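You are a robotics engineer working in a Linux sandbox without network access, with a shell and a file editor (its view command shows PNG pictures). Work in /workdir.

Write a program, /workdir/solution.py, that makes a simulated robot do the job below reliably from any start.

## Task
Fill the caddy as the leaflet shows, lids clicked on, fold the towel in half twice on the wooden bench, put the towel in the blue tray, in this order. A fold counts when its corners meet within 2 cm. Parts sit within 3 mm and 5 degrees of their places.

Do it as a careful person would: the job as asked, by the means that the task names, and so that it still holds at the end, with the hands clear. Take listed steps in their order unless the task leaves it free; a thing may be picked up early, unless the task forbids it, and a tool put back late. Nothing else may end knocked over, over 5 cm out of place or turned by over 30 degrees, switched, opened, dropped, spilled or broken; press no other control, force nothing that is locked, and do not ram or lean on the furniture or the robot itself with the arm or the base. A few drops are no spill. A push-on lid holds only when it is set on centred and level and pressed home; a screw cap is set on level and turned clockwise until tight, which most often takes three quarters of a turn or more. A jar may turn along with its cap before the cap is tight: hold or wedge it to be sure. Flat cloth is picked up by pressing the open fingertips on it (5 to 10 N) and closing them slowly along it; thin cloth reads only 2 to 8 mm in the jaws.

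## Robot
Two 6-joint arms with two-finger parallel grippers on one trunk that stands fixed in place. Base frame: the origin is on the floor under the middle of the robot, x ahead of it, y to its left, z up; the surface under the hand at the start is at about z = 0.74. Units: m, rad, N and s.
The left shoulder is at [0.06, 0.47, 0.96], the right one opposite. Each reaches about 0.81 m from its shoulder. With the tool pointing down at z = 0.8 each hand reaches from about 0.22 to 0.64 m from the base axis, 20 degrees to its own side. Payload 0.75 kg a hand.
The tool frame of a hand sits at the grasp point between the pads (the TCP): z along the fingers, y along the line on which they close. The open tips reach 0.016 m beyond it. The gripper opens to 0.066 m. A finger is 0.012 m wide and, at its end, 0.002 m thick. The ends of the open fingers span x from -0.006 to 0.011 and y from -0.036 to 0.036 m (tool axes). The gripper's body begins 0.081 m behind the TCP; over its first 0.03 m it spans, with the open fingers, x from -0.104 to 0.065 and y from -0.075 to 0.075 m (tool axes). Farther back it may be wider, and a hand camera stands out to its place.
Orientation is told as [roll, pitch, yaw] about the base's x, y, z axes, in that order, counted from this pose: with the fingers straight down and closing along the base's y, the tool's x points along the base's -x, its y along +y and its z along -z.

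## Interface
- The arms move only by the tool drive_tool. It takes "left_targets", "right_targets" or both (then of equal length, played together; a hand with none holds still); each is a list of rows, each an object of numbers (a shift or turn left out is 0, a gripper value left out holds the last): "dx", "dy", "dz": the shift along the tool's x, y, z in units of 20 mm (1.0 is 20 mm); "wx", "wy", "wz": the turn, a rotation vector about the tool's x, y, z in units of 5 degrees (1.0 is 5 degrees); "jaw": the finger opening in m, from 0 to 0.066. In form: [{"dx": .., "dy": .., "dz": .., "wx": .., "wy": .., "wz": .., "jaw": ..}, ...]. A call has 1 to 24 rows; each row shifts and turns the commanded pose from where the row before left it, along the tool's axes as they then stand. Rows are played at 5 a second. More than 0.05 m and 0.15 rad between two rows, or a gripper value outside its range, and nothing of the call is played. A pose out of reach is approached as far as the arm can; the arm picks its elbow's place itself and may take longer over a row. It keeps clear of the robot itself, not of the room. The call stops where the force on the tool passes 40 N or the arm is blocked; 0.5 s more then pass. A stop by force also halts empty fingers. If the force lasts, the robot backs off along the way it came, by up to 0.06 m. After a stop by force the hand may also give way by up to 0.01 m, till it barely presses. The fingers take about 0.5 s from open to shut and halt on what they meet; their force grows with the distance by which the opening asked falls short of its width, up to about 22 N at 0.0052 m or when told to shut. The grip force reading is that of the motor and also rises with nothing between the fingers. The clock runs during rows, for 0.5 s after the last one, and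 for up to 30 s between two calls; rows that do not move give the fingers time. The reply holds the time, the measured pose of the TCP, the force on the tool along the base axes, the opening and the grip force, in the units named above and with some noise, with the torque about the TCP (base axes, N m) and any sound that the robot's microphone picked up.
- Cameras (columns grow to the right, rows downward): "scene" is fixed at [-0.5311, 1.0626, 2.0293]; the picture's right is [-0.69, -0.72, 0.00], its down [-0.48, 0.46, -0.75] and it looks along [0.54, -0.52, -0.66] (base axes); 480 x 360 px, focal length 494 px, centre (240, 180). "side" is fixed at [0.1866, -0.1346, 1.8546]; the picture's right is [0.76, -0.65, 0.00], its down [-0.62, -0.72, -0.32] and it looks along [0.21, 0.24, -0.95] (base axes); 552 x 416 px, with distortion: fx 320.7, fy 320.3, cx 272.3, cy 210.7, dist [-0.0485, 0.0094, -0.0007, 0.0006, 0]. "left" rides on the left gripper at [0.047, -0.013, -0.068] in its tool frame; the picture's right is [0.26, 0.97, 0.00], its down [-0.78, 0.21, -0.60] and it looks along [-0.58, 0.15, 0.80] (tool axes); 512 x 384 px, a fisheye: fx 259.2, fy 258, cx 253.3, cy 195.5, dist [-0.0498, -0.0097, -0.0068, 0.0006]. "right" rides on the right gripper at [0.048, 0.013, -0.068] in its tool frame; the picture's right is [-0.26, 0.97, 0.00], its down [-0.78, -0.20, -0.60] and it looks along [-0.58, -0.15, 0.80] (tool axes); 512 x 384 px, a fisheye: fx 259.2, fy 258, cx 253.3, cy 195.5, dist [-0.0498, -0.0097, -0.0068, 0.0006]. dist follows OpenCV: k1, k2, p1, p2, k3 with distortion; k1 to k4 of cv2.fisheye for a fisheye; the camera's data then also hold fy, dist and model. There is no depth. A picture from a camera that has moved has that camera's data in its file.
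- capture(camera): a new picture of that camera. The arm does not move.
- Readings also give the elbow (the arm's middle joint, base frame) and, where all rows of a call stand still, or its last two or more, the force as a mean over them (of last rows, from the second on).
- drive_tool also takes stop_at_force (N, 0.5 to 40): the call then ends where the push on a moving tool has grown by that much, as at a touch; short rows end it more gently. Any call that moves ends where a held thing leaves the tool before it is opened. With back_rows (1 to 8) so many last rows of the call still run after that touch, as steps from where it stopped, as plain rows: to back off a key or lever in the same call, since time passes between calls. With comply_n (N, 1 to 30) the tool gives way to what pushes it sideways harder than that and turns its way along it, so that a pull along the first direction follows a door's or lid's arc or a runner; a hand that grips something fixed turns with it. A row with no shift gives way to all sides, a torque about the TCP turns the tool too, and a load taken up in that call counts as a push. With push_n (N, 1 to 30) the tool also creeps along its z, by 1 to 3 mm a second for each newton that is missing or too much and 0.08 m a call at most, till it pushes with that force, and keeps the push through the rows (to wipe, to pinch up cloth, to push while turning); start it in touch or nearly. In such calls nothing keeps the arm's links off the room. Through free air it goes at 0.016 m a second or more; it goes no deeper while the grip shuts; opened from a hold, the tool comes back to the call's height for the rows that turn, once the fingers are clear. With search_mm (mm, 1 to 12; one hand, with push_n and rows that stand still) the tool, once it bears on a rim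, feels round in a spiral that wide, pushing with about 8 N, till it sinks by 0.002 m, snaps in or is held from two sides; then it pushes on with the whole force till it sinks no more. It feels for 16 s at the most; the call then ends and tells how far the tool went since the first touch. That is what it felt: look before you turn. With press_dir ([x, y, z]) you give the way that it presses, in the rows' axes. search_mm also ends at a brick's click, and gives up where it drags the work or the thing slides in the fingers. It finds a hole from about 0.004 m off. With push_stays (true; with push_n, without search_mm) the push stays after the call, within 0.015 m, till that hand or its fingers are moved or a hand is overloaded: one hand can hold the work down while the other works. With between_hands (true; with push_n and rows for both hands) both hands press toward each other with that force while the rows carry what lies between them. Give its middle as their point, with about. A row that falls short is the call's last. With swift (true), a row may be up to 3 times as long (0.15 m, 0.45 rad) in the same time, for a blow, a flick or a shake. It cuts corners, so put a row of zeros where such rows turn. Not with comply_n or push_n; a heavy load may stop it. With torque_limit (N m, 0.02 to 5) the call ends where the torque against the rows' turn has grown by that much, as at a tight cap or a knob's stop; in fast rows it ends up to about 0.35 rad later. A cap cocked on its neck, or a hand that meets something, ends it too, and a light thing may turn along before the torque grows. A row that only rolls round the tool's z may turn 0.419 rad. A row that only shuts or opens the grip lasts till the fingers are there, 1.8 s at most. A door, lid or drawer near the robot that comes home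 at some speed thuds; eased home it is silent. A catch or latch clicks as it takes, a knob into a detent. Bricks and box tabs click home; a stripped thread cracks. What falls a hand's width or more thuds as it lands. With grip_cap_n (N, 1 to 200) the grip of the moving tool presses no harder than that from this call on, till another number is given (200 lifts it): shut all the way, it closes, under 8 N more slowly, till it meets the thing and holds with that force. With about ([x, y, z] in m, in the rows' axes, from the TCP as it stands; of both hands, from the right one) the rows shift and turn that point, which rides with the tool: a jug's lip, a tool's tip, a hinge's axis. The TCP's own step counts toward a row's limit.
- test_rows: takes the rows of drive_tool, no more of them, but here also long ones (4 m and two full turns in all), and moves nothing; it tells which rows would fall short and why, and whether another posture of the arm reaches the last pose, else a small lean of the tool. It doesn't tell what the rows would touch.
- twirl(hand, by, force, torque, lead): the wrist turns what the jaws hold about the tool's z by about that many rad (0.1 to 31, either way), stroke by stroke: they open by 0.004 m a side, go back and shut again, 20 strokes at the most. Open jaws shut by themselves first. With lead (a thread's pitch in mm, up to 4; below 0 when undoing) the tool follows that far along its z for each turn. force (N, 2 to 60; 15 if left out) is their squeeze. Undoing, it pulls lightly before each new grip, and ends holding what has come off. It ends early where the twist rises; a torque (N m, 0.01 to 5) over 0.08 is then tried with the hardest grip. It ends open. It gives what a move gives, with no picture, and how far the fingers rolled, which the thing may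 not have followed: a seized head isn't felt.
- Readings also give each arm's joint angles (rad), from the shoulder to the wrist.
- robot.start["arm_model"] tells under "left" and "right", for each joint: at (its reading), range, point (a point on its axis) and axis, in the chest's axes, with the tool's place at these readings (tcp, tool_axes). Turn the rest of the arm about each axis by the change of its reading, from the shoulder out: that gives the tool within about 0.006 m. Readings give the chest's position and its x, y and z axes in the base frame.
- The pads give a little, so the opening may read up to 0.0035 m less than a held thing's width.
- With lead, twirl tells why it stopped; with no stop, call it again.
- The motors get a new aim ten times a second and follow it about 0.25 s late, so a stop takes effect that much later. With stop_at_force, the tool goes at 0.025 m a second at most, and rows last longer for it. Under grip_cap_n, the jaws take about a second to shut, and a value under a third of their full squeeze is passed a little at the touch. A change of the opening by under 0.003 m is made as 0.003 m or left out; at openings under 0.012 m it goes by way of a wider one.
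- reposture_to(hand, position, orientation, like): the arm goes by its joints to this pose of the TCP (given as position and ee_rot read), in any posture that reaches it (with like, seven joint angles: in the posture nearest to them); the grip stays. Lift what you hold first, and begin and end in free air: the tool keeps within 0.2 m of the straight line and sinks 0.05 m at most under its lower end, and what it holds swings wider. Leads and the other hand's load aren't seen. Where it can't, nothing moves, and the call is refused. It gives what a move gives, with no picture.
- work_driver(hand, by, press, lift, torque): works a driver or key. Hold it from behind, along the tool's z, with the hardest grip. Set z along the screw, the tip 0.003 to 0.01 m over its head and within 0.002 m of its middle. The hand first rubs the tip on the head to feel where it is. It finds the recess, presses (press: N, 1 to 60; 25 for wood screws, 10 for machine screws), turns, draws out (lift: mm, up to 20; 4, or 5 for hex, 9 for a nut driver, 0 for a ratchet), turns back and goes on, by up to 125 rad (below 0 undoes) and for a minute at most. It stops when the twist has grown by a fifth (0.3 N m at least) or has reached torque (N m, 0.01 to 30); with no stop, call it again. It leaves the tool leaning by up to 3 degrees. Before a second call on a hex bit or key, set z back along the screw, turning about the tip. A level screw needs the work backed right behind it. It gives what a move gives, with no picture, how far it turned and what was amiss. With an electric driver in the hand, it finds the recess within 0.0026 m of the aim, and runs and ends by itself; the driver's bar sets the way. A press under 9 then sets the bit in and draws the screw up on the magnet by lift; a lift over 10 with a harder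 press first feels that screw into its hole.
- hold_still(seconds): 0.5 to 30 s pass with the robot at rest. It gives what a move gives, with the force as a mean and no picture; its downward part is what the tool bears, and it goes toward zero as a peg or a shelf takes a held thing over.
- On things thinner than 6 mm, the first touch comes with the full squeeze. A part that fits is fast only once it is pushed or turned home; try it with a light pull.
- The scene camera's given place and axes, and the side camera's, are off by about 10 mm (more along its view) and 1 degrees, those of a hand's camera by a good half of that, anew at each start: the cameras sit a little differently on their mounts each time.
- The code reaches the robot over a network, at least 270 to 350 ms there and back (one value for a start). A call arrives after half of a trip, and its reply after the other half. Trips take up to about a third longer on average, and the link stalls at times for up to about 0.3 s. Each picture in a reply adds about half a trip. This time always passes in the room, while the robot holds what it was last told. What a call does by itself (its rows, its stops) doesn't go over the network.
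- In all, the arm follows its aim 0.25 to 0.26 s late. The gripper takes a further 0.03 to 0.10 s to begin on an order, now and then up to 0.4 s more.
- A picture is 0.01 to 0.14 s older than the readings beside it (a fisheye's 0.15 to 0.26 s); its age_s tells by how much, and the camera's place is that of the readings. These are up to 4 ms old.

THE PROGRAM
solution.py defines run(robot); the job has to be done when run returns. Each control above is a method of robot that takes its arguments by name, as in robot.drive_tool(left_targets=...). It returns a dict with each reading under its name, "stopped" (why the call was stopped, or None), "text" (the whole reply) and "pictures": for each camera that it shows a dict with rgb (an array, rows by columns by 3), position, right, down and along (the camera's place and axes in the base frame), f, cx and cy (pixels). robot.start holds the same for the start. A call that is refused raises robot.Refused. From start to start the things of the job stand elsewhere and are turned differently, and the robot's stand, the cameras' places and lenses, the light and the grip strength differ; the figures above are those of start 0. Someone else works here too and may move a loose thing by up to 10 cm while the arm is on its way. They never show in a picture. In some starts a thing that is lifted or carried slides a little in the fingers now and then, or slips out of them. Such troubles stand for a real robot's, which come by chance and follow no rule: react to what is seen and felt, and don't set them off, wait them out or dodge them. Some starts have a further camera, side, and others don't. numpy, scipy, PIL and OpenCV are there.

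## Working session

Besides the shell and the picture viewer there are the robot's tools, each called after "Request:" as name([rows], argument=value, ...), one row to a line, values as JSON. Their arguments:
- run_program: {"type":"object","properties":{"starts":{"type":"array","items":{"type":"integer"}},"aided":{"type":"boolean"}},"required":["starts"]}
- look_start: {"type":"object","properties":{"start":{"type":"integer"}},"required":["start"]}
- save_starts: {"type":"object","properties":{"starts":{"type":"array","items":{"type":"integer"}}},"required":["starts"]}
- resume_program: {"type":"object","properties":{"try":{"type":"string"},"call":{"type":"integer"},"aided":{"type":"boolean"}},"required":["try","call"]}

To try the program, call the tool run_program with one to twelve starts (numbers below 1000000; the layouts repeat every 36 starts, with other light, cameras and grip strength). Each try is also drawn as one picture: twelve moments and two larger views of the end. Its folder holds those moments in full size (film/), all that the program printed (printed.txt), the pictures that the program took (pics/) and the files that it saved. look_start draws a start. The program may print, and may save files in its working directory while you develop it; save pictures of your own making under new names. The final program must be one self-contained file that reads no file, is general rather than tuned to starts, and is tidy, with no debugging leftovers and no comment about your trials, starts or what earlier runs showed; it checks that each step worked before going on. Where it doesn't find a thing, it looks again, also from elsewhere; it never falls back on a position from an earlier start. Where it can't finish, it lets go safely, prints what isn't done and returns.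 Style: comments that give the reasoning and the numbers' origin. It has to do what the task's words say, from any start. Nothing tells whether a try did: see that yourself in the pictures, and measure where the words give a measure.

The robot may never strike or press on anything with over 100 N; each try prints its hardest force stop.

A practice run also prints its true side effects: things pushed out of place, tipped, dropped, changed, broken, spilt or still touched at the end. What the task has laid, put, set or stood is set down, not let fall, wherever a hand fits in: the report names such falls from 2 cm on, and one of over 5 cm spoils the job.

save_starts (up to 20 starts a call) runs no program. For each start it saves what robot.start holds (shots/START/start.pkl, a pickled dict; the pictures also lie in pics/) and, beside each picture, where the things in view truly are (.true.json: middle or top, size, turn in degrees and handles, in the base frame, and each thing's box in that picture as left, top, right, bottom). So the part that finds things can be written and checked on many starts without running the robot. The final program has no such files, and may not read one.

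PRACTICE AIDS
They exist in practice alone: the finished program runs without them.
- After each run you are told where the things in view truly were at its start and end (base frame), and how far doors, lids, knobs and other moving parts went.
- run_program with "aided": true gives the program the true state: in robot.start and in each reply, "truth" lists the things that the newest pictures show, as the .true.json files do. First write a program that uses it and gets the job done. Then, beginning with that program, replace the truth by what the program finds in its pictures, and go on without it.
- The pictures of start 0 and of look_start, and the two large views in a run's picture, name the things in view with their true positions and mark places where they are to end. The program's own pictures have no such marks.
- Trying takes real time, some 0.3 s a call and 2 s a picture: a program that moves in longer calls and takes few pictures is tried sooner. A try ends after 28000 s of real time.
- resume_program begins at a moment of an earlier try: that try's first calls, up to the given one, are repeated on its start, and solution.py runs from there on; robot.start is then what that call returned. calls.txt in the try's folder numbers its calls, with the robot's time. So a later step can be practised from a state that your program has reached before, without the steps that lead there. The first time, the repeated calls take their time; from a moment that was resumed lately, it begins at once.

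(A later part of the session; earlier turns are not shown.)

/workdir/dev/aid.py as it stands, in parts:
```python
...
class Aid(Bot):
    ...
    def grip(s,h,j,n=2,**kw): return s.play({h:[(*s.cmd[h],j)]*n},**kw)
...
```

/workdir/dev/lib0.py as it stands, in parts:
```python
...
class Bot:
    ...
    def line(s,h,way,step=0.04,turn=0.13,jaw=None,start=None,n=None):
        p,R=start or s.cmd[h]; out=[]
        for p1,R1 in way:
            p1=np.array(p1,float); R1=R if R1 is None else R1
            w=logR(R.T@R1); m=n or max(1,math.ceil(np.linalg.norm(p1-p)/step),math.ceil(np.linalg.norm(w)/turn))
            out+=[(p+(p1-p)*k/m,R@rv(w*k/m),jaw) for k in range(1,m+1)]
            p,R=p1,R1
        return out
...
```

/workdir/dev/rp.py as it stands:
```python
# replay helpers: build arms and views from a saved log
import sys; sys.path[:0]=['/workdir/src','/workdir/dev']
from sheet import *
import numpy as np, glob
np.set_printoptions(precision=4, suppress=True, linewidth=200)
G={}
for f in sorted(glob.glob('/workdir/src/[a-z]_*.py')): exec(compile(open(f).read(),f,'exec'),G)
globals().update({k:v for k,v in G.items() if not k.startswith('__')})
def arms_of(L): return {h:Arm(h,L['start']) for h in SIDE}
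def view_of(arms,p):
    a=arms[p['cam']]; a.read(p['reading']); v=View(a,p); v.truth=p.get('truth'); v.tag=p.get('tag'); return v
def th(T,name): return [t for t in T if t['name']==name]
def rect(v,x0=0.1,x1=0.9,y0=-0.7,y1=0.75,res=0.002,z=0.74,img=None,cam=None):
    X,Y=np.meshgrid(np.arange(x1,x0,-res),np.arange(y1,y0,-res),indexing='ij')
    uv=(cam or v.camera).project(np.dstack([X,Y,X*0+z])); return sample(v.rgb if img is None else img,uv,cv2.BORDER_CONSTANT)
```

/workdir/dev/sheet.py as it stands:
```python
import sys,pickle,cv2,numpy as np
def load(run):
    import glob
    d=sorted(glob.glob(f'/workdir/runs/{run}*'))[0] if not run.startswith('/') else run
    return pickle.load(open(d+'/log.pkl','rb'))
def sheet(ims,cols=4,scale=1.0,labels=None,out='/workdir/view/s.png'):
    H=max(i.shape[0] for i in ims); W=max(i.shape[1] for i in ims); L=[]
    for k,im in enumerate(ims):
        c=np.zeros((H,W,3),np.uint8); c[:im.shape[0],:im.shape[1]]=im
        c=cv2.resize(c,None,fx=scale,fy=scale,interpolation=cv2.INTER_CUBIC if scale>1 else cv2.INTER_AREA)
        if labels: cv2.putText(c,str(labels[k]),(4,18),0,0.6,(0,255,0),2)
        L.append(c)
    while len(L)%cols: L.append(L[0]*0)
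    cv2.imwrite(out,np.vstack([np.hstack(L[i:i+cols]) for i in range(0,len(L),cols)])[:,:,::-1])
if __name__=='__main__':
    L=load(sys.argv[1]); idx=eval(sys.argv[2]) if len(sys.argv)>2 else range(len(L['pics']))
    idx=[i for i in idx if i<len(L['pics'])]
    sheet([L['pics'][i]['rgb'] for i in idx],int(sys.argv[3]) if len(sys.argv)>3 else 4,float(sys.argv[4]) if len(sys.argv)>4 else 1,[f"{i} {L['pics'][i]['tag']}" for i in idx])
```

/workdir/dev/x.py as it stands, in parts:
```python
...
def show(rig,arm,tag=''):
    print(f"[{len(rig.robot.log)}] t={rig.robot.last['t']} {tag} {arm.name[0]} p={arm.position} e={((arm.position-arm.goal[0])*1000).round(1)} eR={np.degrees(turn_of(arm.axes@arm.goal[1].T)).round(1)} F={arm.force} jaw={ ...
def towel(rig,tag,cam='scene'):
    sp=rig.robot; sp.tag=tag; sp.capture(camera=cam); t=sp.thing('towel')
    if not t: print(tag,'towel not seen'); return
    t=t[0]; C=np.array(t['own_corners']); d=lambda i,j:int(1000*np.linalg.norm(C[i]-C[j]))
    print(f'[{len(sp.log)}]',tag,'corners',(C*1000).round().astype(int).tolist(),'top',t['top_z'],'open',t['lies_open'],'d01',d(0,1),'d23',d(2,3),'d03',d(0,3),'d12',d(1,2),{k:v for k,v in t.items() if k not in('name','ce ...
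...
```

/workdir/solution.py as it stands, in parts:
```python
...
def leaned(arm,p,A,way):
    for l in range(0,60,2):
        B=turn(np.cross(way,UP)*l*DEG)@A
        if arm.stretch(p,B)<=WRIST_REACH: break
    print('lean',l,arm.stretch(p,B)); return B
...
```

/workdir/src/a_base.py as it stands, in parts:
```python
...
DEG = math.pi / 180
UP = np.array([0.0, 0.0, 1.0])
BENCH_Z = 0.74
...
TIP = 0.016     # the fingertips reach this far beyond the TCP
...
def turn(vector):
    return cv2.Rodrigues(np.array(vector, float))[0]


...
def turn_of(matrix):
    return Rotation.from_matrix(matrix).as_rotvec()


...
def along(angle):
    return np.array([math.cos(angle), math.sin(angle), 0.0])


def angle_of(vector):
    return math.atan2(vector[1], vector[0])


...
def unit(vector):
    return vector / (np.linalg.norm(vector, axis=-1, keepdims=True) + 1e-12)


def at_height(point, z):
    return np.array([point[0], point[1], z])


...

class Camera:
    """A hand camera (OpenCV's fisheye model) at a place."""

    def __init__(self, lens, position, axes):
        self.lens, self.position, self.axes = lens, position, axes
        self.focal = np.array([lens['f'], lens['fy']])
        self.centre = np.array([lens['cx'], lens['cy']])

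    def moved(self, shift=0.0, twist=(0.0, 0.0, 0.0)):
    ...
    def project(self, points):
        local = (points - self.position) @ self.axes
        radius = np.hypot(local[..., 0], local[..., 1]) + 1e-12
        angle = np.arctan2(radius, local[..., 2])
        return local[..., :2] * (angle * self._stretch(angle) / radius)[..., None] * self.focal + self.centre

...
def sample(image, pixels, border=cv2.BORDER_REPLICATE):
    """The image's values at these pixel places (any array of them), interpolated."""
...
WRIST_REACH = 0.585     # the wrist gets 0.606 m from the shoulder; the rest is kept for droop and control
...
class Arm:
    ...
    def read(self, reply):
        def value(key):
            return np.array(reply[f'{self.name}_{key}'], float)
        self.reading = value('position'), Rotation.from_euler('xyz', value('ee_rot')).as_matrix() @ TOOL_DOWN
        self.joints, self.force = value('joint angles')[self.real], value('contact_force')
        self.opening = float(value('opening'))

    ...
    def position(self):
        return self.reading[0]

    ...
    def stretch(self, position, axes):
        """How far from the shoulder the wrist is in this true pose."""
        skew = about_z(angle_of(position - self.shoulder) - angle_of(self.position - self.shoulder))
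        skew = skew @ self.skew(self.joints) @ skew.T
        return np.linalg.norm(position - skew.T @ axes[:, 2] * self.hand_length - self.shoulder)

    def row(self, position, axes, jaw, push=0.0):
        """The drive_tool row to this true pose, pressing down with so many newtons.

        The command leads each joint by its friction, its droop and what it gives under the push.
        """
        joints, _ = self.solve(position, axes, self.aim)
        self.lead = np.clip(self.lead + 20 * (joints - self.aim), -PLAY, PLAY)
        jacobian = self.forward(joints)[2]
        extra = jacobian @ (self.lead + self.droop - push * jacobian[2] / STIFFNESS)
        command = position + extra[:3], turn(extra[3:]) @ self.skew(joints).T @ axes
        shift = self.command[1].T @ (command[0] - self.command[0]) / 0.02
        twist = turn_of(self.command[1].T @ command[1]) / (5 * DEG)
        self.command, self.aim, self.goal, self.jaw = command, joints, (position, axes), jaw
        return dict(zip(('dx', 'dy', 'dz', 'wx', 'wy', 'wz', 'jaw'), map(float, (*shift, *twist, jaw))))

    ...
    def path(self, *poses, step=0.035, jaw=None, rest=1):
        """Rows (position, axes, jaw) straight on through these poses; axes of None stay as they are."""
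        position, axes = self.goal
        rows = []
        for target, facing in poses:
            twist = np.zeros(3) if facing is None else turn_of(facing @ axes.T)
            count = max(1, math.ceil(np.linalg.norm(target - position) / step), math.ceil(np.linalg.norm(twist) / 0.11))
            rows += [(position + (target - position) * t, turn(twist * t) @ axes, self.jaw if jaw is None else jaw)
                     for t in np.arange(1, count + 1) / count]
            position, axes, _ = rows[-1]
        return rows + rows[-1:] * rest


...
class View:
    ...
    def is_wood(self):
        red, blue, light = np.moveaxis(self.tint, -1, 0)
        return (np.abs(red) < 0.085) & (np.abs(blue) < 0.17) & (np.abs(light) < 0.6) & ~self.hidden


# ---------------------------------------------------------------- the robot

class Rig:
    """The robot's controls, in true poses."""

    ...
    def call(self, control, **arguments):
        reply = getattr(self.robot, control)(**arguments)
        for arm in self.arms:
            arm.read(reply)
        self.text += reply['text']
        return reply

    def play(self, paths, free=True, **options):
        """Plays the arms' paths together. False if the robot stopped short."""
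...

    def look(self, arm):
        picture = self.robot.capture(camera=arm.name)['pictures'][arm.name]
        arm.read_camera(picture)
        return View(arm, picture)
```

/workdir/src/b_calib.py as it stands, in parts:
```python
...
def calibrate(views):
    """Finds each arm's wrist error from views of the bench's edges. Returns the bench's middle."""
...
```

View /workdir/view/s.png

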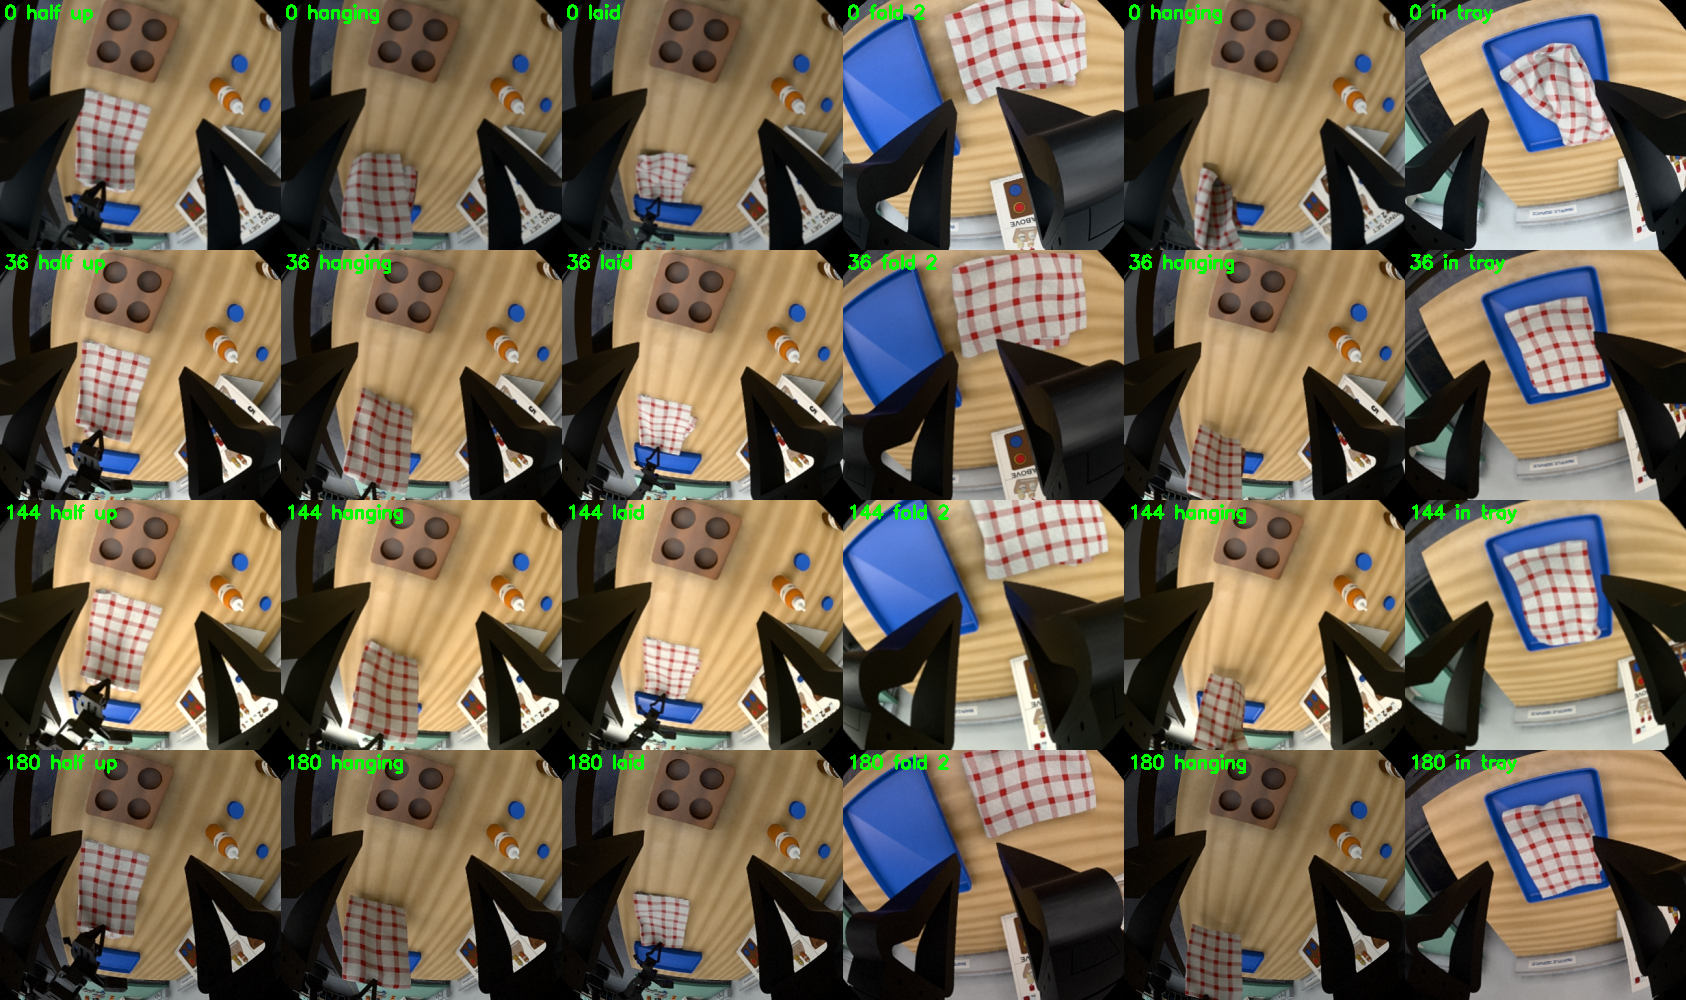

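```bash
cd /workdir; cat > dev/g1.py <<'E'
from rp import *
out=[]
for s,i in((0,13),(19,13),(7,12)):
    L=load(f'010_start{s}'); A=arms_of(L); V=[view_of(A,p) for p in L['pics'][:16]]; calibrate(V); v=V[i]
    C=np.array(th(L['start']['truth'],'towel')[0]['own_corners']); o=C.mean(0); e=unit(C[3]+C[2]-C[0]-C[1]); f=np.cross(e,UP)
    X,Y=np.meshgrid(np.arange(0.18,-0.18,-0.0005),np.arange(0.25,-0.25,-0.0005),indexing='ij'); uv=v.camera.project(o+X[...,None]*f+Y[...,None]*e)
    im=sample(v.rgb,uv); a=cv2.GaussianBlur(sample(v.tint[...,0].copy(),uv),(0,0),5); hid=sample(v.hidden.astype(np.float32),uv)>0
    pk=np.argwhere((a==cv2.dilate(a,np.ones((41,41))))&(a>0.25)&~hid&(abs(X)<.165)&(abs(Y)<.24)); P=np.c_[X[tuple(pk.T)],Y[tuple(pk.T)]]*1000
    if s==0:
        cv2.line(im,(500,0),(500,720),(0,255,0)); cv2.line(im,(0,360),(1000,360),(0,255,0)); sheet([im],1,1.3)
    I=np.round((P-[0,3])/40).astype(int); print(s)
    for r in range(4,-5,-1): print(' '.join((lambda m:'%4.0f,%4.0f'%tuple(P[m][0]-[r*40,c*40]) if m.any() else '    .    ')((I==[r,c]).all(1)) for c in range(6,-7,-1)))
E
python3 dev/g1.py
```

```text
0
    .         .         .         .         .         .         .         .         .         .         .         .         .    
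    .         .         .       10,  10   10,  10   14,   9   14,   9   10,   8    6,   8    6,   8    7,   9    5,  10     .    
    .         .       10,   9   10,  10   11,   9   15,  10   15,  11   10,  11    7,  12    7,  13    7,  14    5,  14     .    
    .         .         .        9,  13   12,  14   15,  15   14,  16    9,  17    7,  16    7,  16    6,  15    4,  15     .    
    .         .         .         .       12,  18   15,  17   13,  17    9,  16    8,  16    8,  15    6,  15    3,  15     .    
    .         .         .        9,  15   13,  14   15,  14   12,  14    9,  14    8,  15    8,  16    5,  16    3,  17     .    
    .         .         .         .       14,  12   15,  13   12,  14    9,  15    9,  16    8,  16    4,  16    3,  16     .    
    .         .         .         .       15,  11   15,  12   12,  12   10,  12   10,  11    9,  11    5,  11     .         .    
    .         .         .         .       14,   7   14,   7   11,   7   10,   5   11,   6     .         .         .         .    
19
    .         .         .         .         .         .         .         .         .         .         .         .         .    
    .       -2,  -3   -0,  -3    0,  -2    2,  -2    5,  -1    6,  -1    2,  -1   -1,   1   -2,   2   -1,   3   -2,   4     .    
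    .        0,  -3    2,  -3    2,  -2    3,  -1    7,   0    8,   2    3,   3    0,   5    0,   6   -0,   8   -2,   9     .    
    .        1,  -1    1,  -0    1,   2    4,   4    8,   6    7,   7    3,   8    0,   9    1,   9    0,   9   -2,   9     .    
    .        2,   4    1,   5    2,   6    6,   7    9,   8    7,   8    3,   8    2,   8    2,   9    0,   9   -2,   9     .    
    .        2,   4    1,   4    3,   5    7,   5    9,   6    7,   6    3,   6    3,   8    3,   9   -0,  10   -2,  12     .    
    .        2,   0    1,  -0    4,   1    8,   3    9,   4    6,   6    4,   7    4,   9    3,  10   -0,  10   -2,  10     .    
    .        2,  -2    2,  -1    5,   1    9,   2   10,   4    7,   4    5,   5    6,   5    4,   4    0,   5   -1,   4     .    
    .         .        1,  -1    5,  -1   10,  -1    9,  -1    6,  -1    5,  -1    6,  -1    3,  -1   -1,  -0   -1,   1     .    
7
    .         .         .         .         .         .         .         .         .         .         .         .         .    
    .        8,   5   10,   4     .         .         .         .         .        9,   0    7,   0     .         .         .    
    .        8,   4   10,   3     .       13,   3   15,   3   15,   3   11,   5    8,   5    8,   6    8,   6     .         .    
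    .        9,   5    9,   6    8,   7   12,   8   15,   9   14,  10   10,  10    8,  10    8,   9    7,   8     .         .    
    .        8,  10    8,  11    8,  12   12,  11   15,  11   14,  11   10,   9    8,   9    9,   7    7,   8     .         .    
    .        8,  10    7,  10    8,   9   13,   9   16,   8   13,   8    9,   8    9,   8    9,   9    6,  10     .         .    
    .        8,   5    7,   5    9,   6   14,   6   15,   7   12,   8    9,   9   10,  10    9,  10    5,  10     .         .    
    .        8,   2    7,   3   10,   4   15,   5   16,   6   13,   6   11,   6   11,   5    9,   4     .         .         .    
    .         .        8,   1   11,   1   15,   1   15,   0   12,  -1   11,  -1   12,  -2    9,  -3     .         .         .    
```

View /workdir/view/s.png

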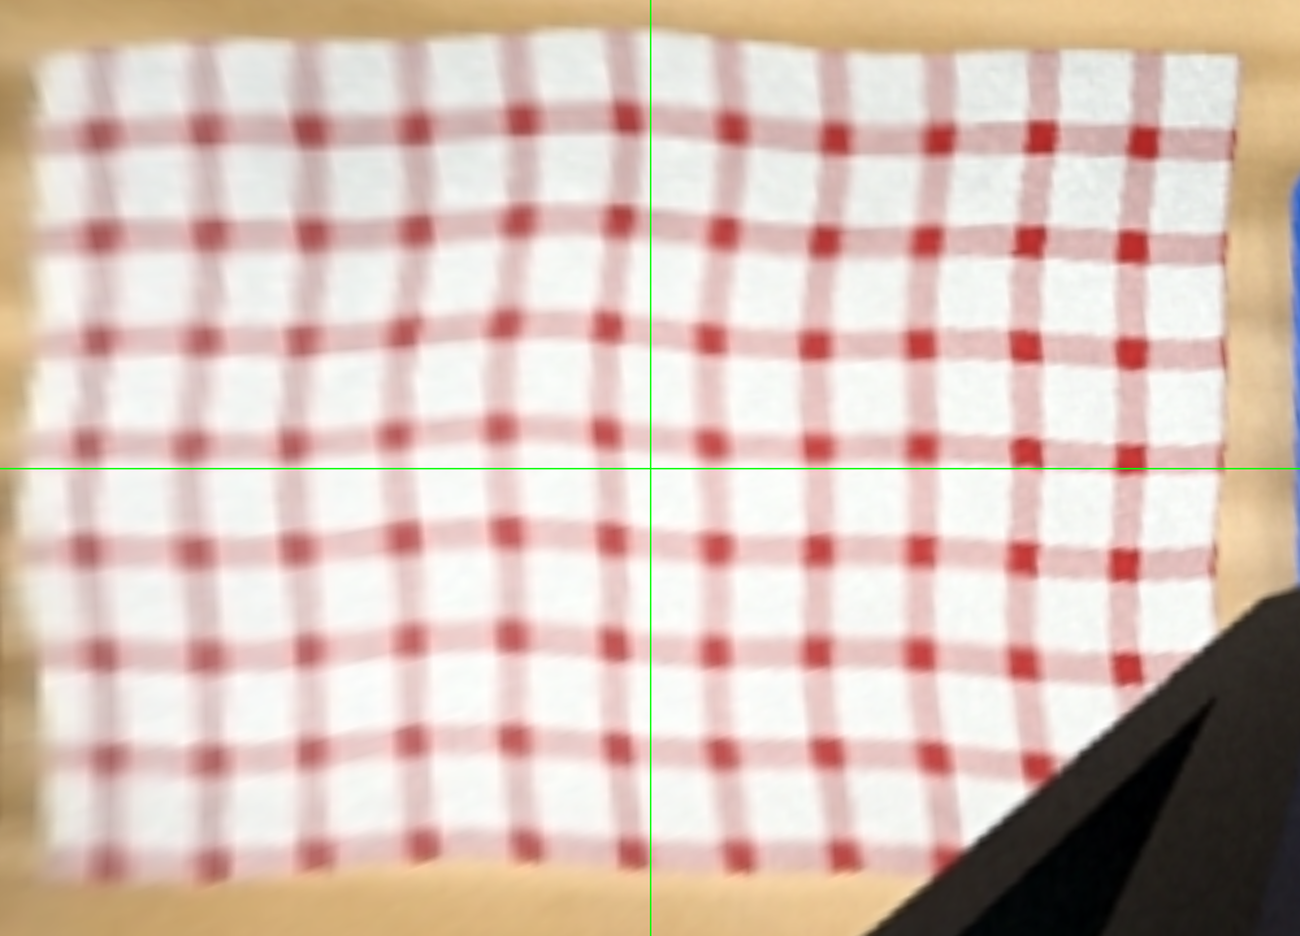

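```bash
cd /workdir; python3 - <<'E'
s=open('src/a_base.py').read()
s=s.replace('''    def look(self, arm):''','''    def grip(self, arms, openings):
        """Works the fingers through these openings while the arms stay as they are."""
        self.text = ''
        for arm in arms:
            arm.jaw = float(openings[-1])
        self.call('drive_tool', **{f'{arm.name}_targets': [{'jaw': float(jaw)} for jaw in openings] for arm in arms})

    def look(self, arm):''')
s=s.replace('''        return (np.abs(red) < 0.085) & (np.abs(blue) < 0.17) & (np.abs(light) < 0.6) & ~self.hidden
''','''        return (np.abs(red) < 0.085) & (np.abs(blue) < 0.17) & (np.abs(light) < 0.6) & ~self.hidden

    def at(self, points, image):
        """What this image of the view holds where these points show; 0 where they cannot be seen."""
        image = np.where(self.hidden if image.ndim == 2 else self.hidden[..., None], 0, image).astype(np.float32)
        return sample(image, self.camera.project(points), cv2.BORDER_CONSTANT)
''')
s=s.replace('''    def row(self, position''','''    def leaned(self, position, axes, way, least=0.0):
        """These axes, with the fingers leaned along that way just enough to reach the position."""
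        for lean in np.arange(least, 60 * DEG, DEG):
            leaning = turn(np.cross(way, UP) * lean) @ axes
            if self.stretch(position, leaning) <= WRIST_REACH:
                break
        return leaning

    def row(self, position''')
open('src/a_base.py','w').write(s)
E
cat > src/e_clothsee.py <<'E'


# ---------------------------------------------------------------- seeing the towel and the tray

TOWEL = np.array([0.32, 0.46])      # spread out, along x and y
TRAY = np.array([0.286, 0.216])     # outside of its rim
TRAY_RIM, TRAY_FLOOR = 0.77, 0.745


class Patch:
    """A level rectangle: its middle, the bearing of its first side, and its size."""

    def __init__(self, middle, bearing, size):
        self.middle, self.bearing, self.size = middle, bearing, np.array(size)
        self.ways = np.array([along(bearing), along(bearing + 90 * DEG)])

    def grid(self, step):
        first, second = (np.arange(-round(side / step / 2), round(side / step / 2) + 1) * step for side in self.size)
        return self.middle + first[:, None, None] * self.ways[0] + second[:, None] * self.ways[1]


def tray_evidence(view):
    """1 where the view shows the tray's blue, -1 elsewhere."""
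    return np.where((view.tint[..., 0] < -0.36) & (view.tint[..., 1] > 0.6), 1.0, -1.0)


def cloth_evidence(view):
    """1 where the view shows cloth, whose white and red are both bluer than wood; -1 on wood or the tray."""
    red, blue, light = np.moveaxis(view.tint, -1, 0)
    evidence = np.where(light > -1.1, np.clip((blue - 0.17) / 0.1, -1, 1), 0)
    return np.where(tray_evidence(view) > 0, -1, evidence)


def find_patch(views, evidence, guess, slack, swing):
    """The rectangle near the guess that is best filled with the evidence and best framed by its lack."""
    step, frame = 0.003, 5
    images = [evidence(view) for view in views]
    inner = tuple(np.round(guess.size[::-1] / step).astype(int) // 2 * 2 + 1)
    outer = tuple(side + 2 * frame for side in inner)
    best = None
    for bearing in guess.bearing + np.arange(-swing, swing + 1e-6, 1.5 * DEG):
        points = Patch(guess.middle, bearing, guess.size + 2 * (slack + frame * step)).grid(step)
        votes = np.clip(sum(view.at(points, image) for view, image in zip(views, images)), -1, 1)
        inside, whole = (cv2.boxFilter(votes, -1, box, normalize=False, borderType=cv2.BORDER_CONSTANT)
                         for box in (inner, outer))
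        filled = inside / np.prod(inner)
        score = filled - 0.5 * (whole - inside) / (np.prod(outer) - np.prod(inner))
        cell = np.unravel_index(np.argmax(score), score.shape)
        if best is None or score[cell] > best[0]:
            best = score[cell], filled[cell], Patch(points[cell], bearing, guess.size)
    return best[2] if best[1] > 0.45 else None


def cloth_end(view, point, way, expected, slack=0.035):
    """How far the cloth reaches from the point along that way; None unless its edge shows against the ground."""
    reach = np.arange(expected - slack, expected + slack, 0.001)
    points = point + reach[:, None, None] * way + np.linspace(-0.012, 0.012, 9)[:, None] * np.cross(UP, way)
    profile = view.at(points, cloth_evidence(view)).mean(1)
    drop = np.convolve(profile, np.repeat([-1, 1], 8) / 16, 'valid')     # over 8 mm on either side
    if drop.max() < 0.6:
        return None
    return reach[np.argmax(drop) + 8] - 0.0005


def halfway(view, point, way, length):
    """The point moved along that way to halfway between the cloth's two edges; None if neither shows."""
    ahead, behind = (cloth_end(view, point, sign * way, length / 2) for sign in (1, -1))
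    shifts = [sign * (end - length / 2) for sign, end in ((1, ahead), (-1, behind)) if end is not None]
    return point + way * np.mean(shifts) if shifts else None


def same_spot(far_view, point, near_view):
    """Where the near view shows the bit of cloth that the far view shows at this point, by its checks.

    The checks repeat every 40 mm, so the search stays within 16 mm.
    """
    span, size = 16, 0.11
    pattern = []
    for view, side in ((far_view, size), (near_view, size + span / 500)):
        points = Patch(point, 0.0, (side, side)).grid(0.001)
        cloth = view.at(points, cloth_evidence(view)) > 0.5
        if cloth.mean() < 0.15:
            return None
        red = np.minimum(view.at(points, view.tint[..., 0]), 0.35)
        pattern.append(np.where(cloth, red - red[cloth].mean(), 0).astype(np.float32))
    match = cv2.matchTemplate(pattern[1], pattern[0], cv2.TM_CCORR_NORMED)
    cell = np.array(np.unravel_index(np.argmax(match), match.shape))
    same_spot.debug = match.max(), cell - span
    if match.max() < 0.25 or np.abs(cell - span).max() == span:
        return None
    return point + np.r_[cell - span, 0] / 1000
E
cat > src/f_cloth.py <<'E'


# ---------------------------------------------------------------- handling the towel

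PINCH = 0.042       # opening for a pinch: the pleat is then deep enough to hold
CLOTH_PUSH = 9.0    # newtons on the fingertips
AHEAD = np.array([1.0, 0.0, 0.0])


def pinch(rig, places, width=PINCH, push=CLOTH_PUSH):
    """Presses the open fingertips on the cloth and shuts them slowly. places: arm -> (tips' point, axes)."""
    arms = list(places)

    def above(arm, height):
        point, axes = places[arm]
        return at_height(point, BENCH_Z + height) - axes[:, 2] * TIP, axes

    for height, step in ((0.02, 0.015), (0.016, 0.01)):
        rig.play({arm: arm.path(above(arm, height), step=step, jaw=width) for arm in arms})
    for arm in places: show(rig,arm,'above')
    rig.play({arm: arm.path(above(arm, 0), step=0.005, rest=0) + [(*above(arm, 0), width, push / 2)] * 2
              for arm in arms}, free=False)
    # The cloth's thickness and the height's error are now in the reading: push on from there.
    poses = {arm: (at_height(arm.goal[0], arm.position[2]), arm.goal[1]) for arm in arms}
    rig.play({arm: [(*poses[arm], width, push)] for arm in arms}, free=False)
    for arm in places: show(rig,arm,'pressed')
    rig.grip(arms, [*np.linspace(width, 0, 12), 0, 0])
    for arm in places: show(rig,arm,'shut')
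    return rig.play({arm: [(*poses[arm], 0, push / 2)] + arm.path((poses[arm][0] + UP * 0.02, None), step=0.007)
                     for arm in arms})


def lay_down(rig, ends, hanging, floor, way=AHEAD, run=0.09):
    """Lays hanging cloth flat by drawing it against that way. ends: arm -> (where the tips end, upright axes).

    The hem first meets the ground at a shallow angle, so that every layer trails the same way;
    then the hands sink no faster than they draw, which keeps the cloth from piling up.
    """
    def poses(arm, stops):
        end, axes = ends[arm]
        result = []
        for back, height, least in stops:
            tips = at_height(end + way * back, floor + height)
            leaning = arm.leaned(tips + UP * TIP, axes, way, least * DEG)
            result.append((tips - leaning[:, 2] * TIP, leaning))
        return result

    start = [(hanging - 0.03 + run, hanging + 0.03, 0)]
    rig.play({arm: arm.path(*poses(arm, start), step=0.015, rest=6) for arm in ends})
    towel(rig,'ready')
    stops = [(hanging - 0.03, hanging - 0.025, 0), (0.05, 0.045, 10), (0, 0.012, 25)]
    paths = {arm: [] for arm in ends}
    for stop, count in zip(stops, (8, 11, 5)):
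        for arm in ends:
            first = paths[arm][-1][:2] if paths[arm] else arm.goal
            paths[arm] += between(first, poses(arm, [stop])[0], count, 0.0)
    rig.play(paths)
    towel(rig,'laid')
    rig.grip(ends, [0.024] * 3)
    rig.play({arm: arm.path((arm.goal[0] - arm.goal[1][:, 2] * 0.05, None), step=0.012, rest=0) for arm in ends})
E
python3 - <<'E'
s=open('/workdir/src/a_base.py').read()
s=s.replace('''            rows += [(position + (target - position) * t, turn(twist * t) @ axes, self.jaw if jaw is None else jaw)
                     for t in np.arange(1, count + 1) / count]
''','''            rows += between((position, axes), (target, turn(twist) @ axes), count, self.jaw if jaw is None else jaw)
''')
s=s.replace('''class Camera:''','''def between(first, last, count, jaw):
    """So many rows (position, axes, jaw) that lead evenly from one pose to the other."""
    twist = turn_of(last[1] @ first[1].T)
    return [(first[0] + (last[0] - first[0]) * t, turn(twist * t) @ first[1], jaw)
            for t in np.arange(1, count + 1) / count]


class Camera:''')
open('/workdir/src/a_base.py','w').write(s)
E
cat > dev/g2.py <<'E'
from rp import *
import time
for s in(0,3,7,19,22,34):
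    L=load(f'010_start{s}'); A=arms_of(L); V=[view_of(A,L['pics'][i]) for i in(0,1,6,7,12,13)]; b=calibrate(V); t=time.time()
    C=np.array(th(L['start']['truth'],'towel')[0]['own_corners']); o=C.mean(0); e=unit(C[3]+C[2]-C[0]-C[1]); f=np.cross(e,UP)
    P=find_patch(V,cloth_evidence,Patch(np.r_[b[0]-0.08,b[1],0.742],0,TOWEL),0.12,12*DEG); T=find_patch(V[1::2],tray_evidence,Patch(np.r_[b[0]-0.14,b[1]-0.365,TRAY_RIM],0,TRAY),0.12,12*DEG)
    print(s,round(time.time()-t,1),((P.middle-o)*1000).round(),round((P.bearing-angle_of(f))/DEG,1),'tray',((T.middle-th(L['start']['truth'],'blue tray')[0]['top'])*1000).round(),round(T.bearing/DEG,1))
    for sg in(1,-1):
        p=P.middle+sg*P.ways[1]*0.17; out=[]
        for v in V:
            h=halfway(v,p,P.ways[0],0.32); q=None if h is None else same_spot(v,h,V[4 if sg>0 else 5])
            out.append('-' if h is None else f"{(h-o)@f*1000:.0f}>"+('x' if q is None else f"{(q-o)@f*1000:.0f}({same_spot.debug[0]:.2f})")+''.join('01'[cloth_end(v,p,k*P.ways[0],0.16) is not None] for k in(1,-1)))
        print('   ',out)
E
python3 dev/g2.py
```

```text
0 2.5 [2. 8. 1.] -0.6 tray [-1.  1. 25.] 0.0
    ['2>3(0.97)11', '-0>x01', '3>3(0.97)11', '-', '2>2(0.99)11', '3>3(0.93)11']
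    ['-0>x01', '-2>0(0.94)11', '2>x10', '-1>-0(0.98)10', '0>-1(0.96)11', '1>1(1.00)10']
3 2.5 [5. 6. 1.] -0.6 tray [-0. -4. 25.] 0.0
    ['3>7(0.84)10', '3>6(0.59)01', '2>6(0.80)11', '7>x10', '6>6(0.98)10', '3>6(0.79)11']
    ['-1>x01', '-2>2(0.78)10', '-2>x10', '1>2(0.87)11', '8>2(0.74)11', '3>3(1.00)10']
7 2.5 [3. 3. 1.] -0.3 tray [-3. -3. 25.] -1.5
    ['2>4(0.81)11', '-', '4>4(0.79)11', '-', '3>3(0.99)10', '5>3(0.77)11']
    ['-', '-1>1(0.94)11', '-', '1>2(0.91)11', '0>1(0.88)01', '2>2(1.00)10']
19 2.5 [-3.  8.  1.] -0.1 tray [-6.  2. 25.] 0.0
    ['-2>-1(0.85)11', '-', '-4>-2(0.81)10', '-16>x10', '-2>-2(0.99)10', '-5>-3(0.73)11']
    ['-5>x01', '-4>-3(0.81)10', '-9>-5(0.66)10', '-11>-7(0.81)10', '-6>-8(0.81)01', '-5>-5(1.00)01']
22 2.6 [1. 4. 1.] 0.7 tray [-4. -1. 25.] 0.0
    ['-0>-2(0.77)01', '-', '-1>-2(0.75)01', '-', '-1>-1(0.99)10', '2>-0(0.76)01']
    ['-', '-', '-', '-1>1(0.74)01', '4>7(0.72)11', '-3>-3(1.00)01']
34 2.4 [1. 6. 1.] -0.6 tray [-5. -4. 25.] 0.0
    ['2>2(0.76)11', '1>x01', '1>4(0.70)10', '1>1(0.39)10', '2>2(0.99)10', '2>1(0.66)11']
    ['-3>x01', '-1>1(0.86)10', '-2>3(0.55)10', '-2>-0(0.78)10', '-3>-1(0.77)11', '1>1(1.00)10']
```

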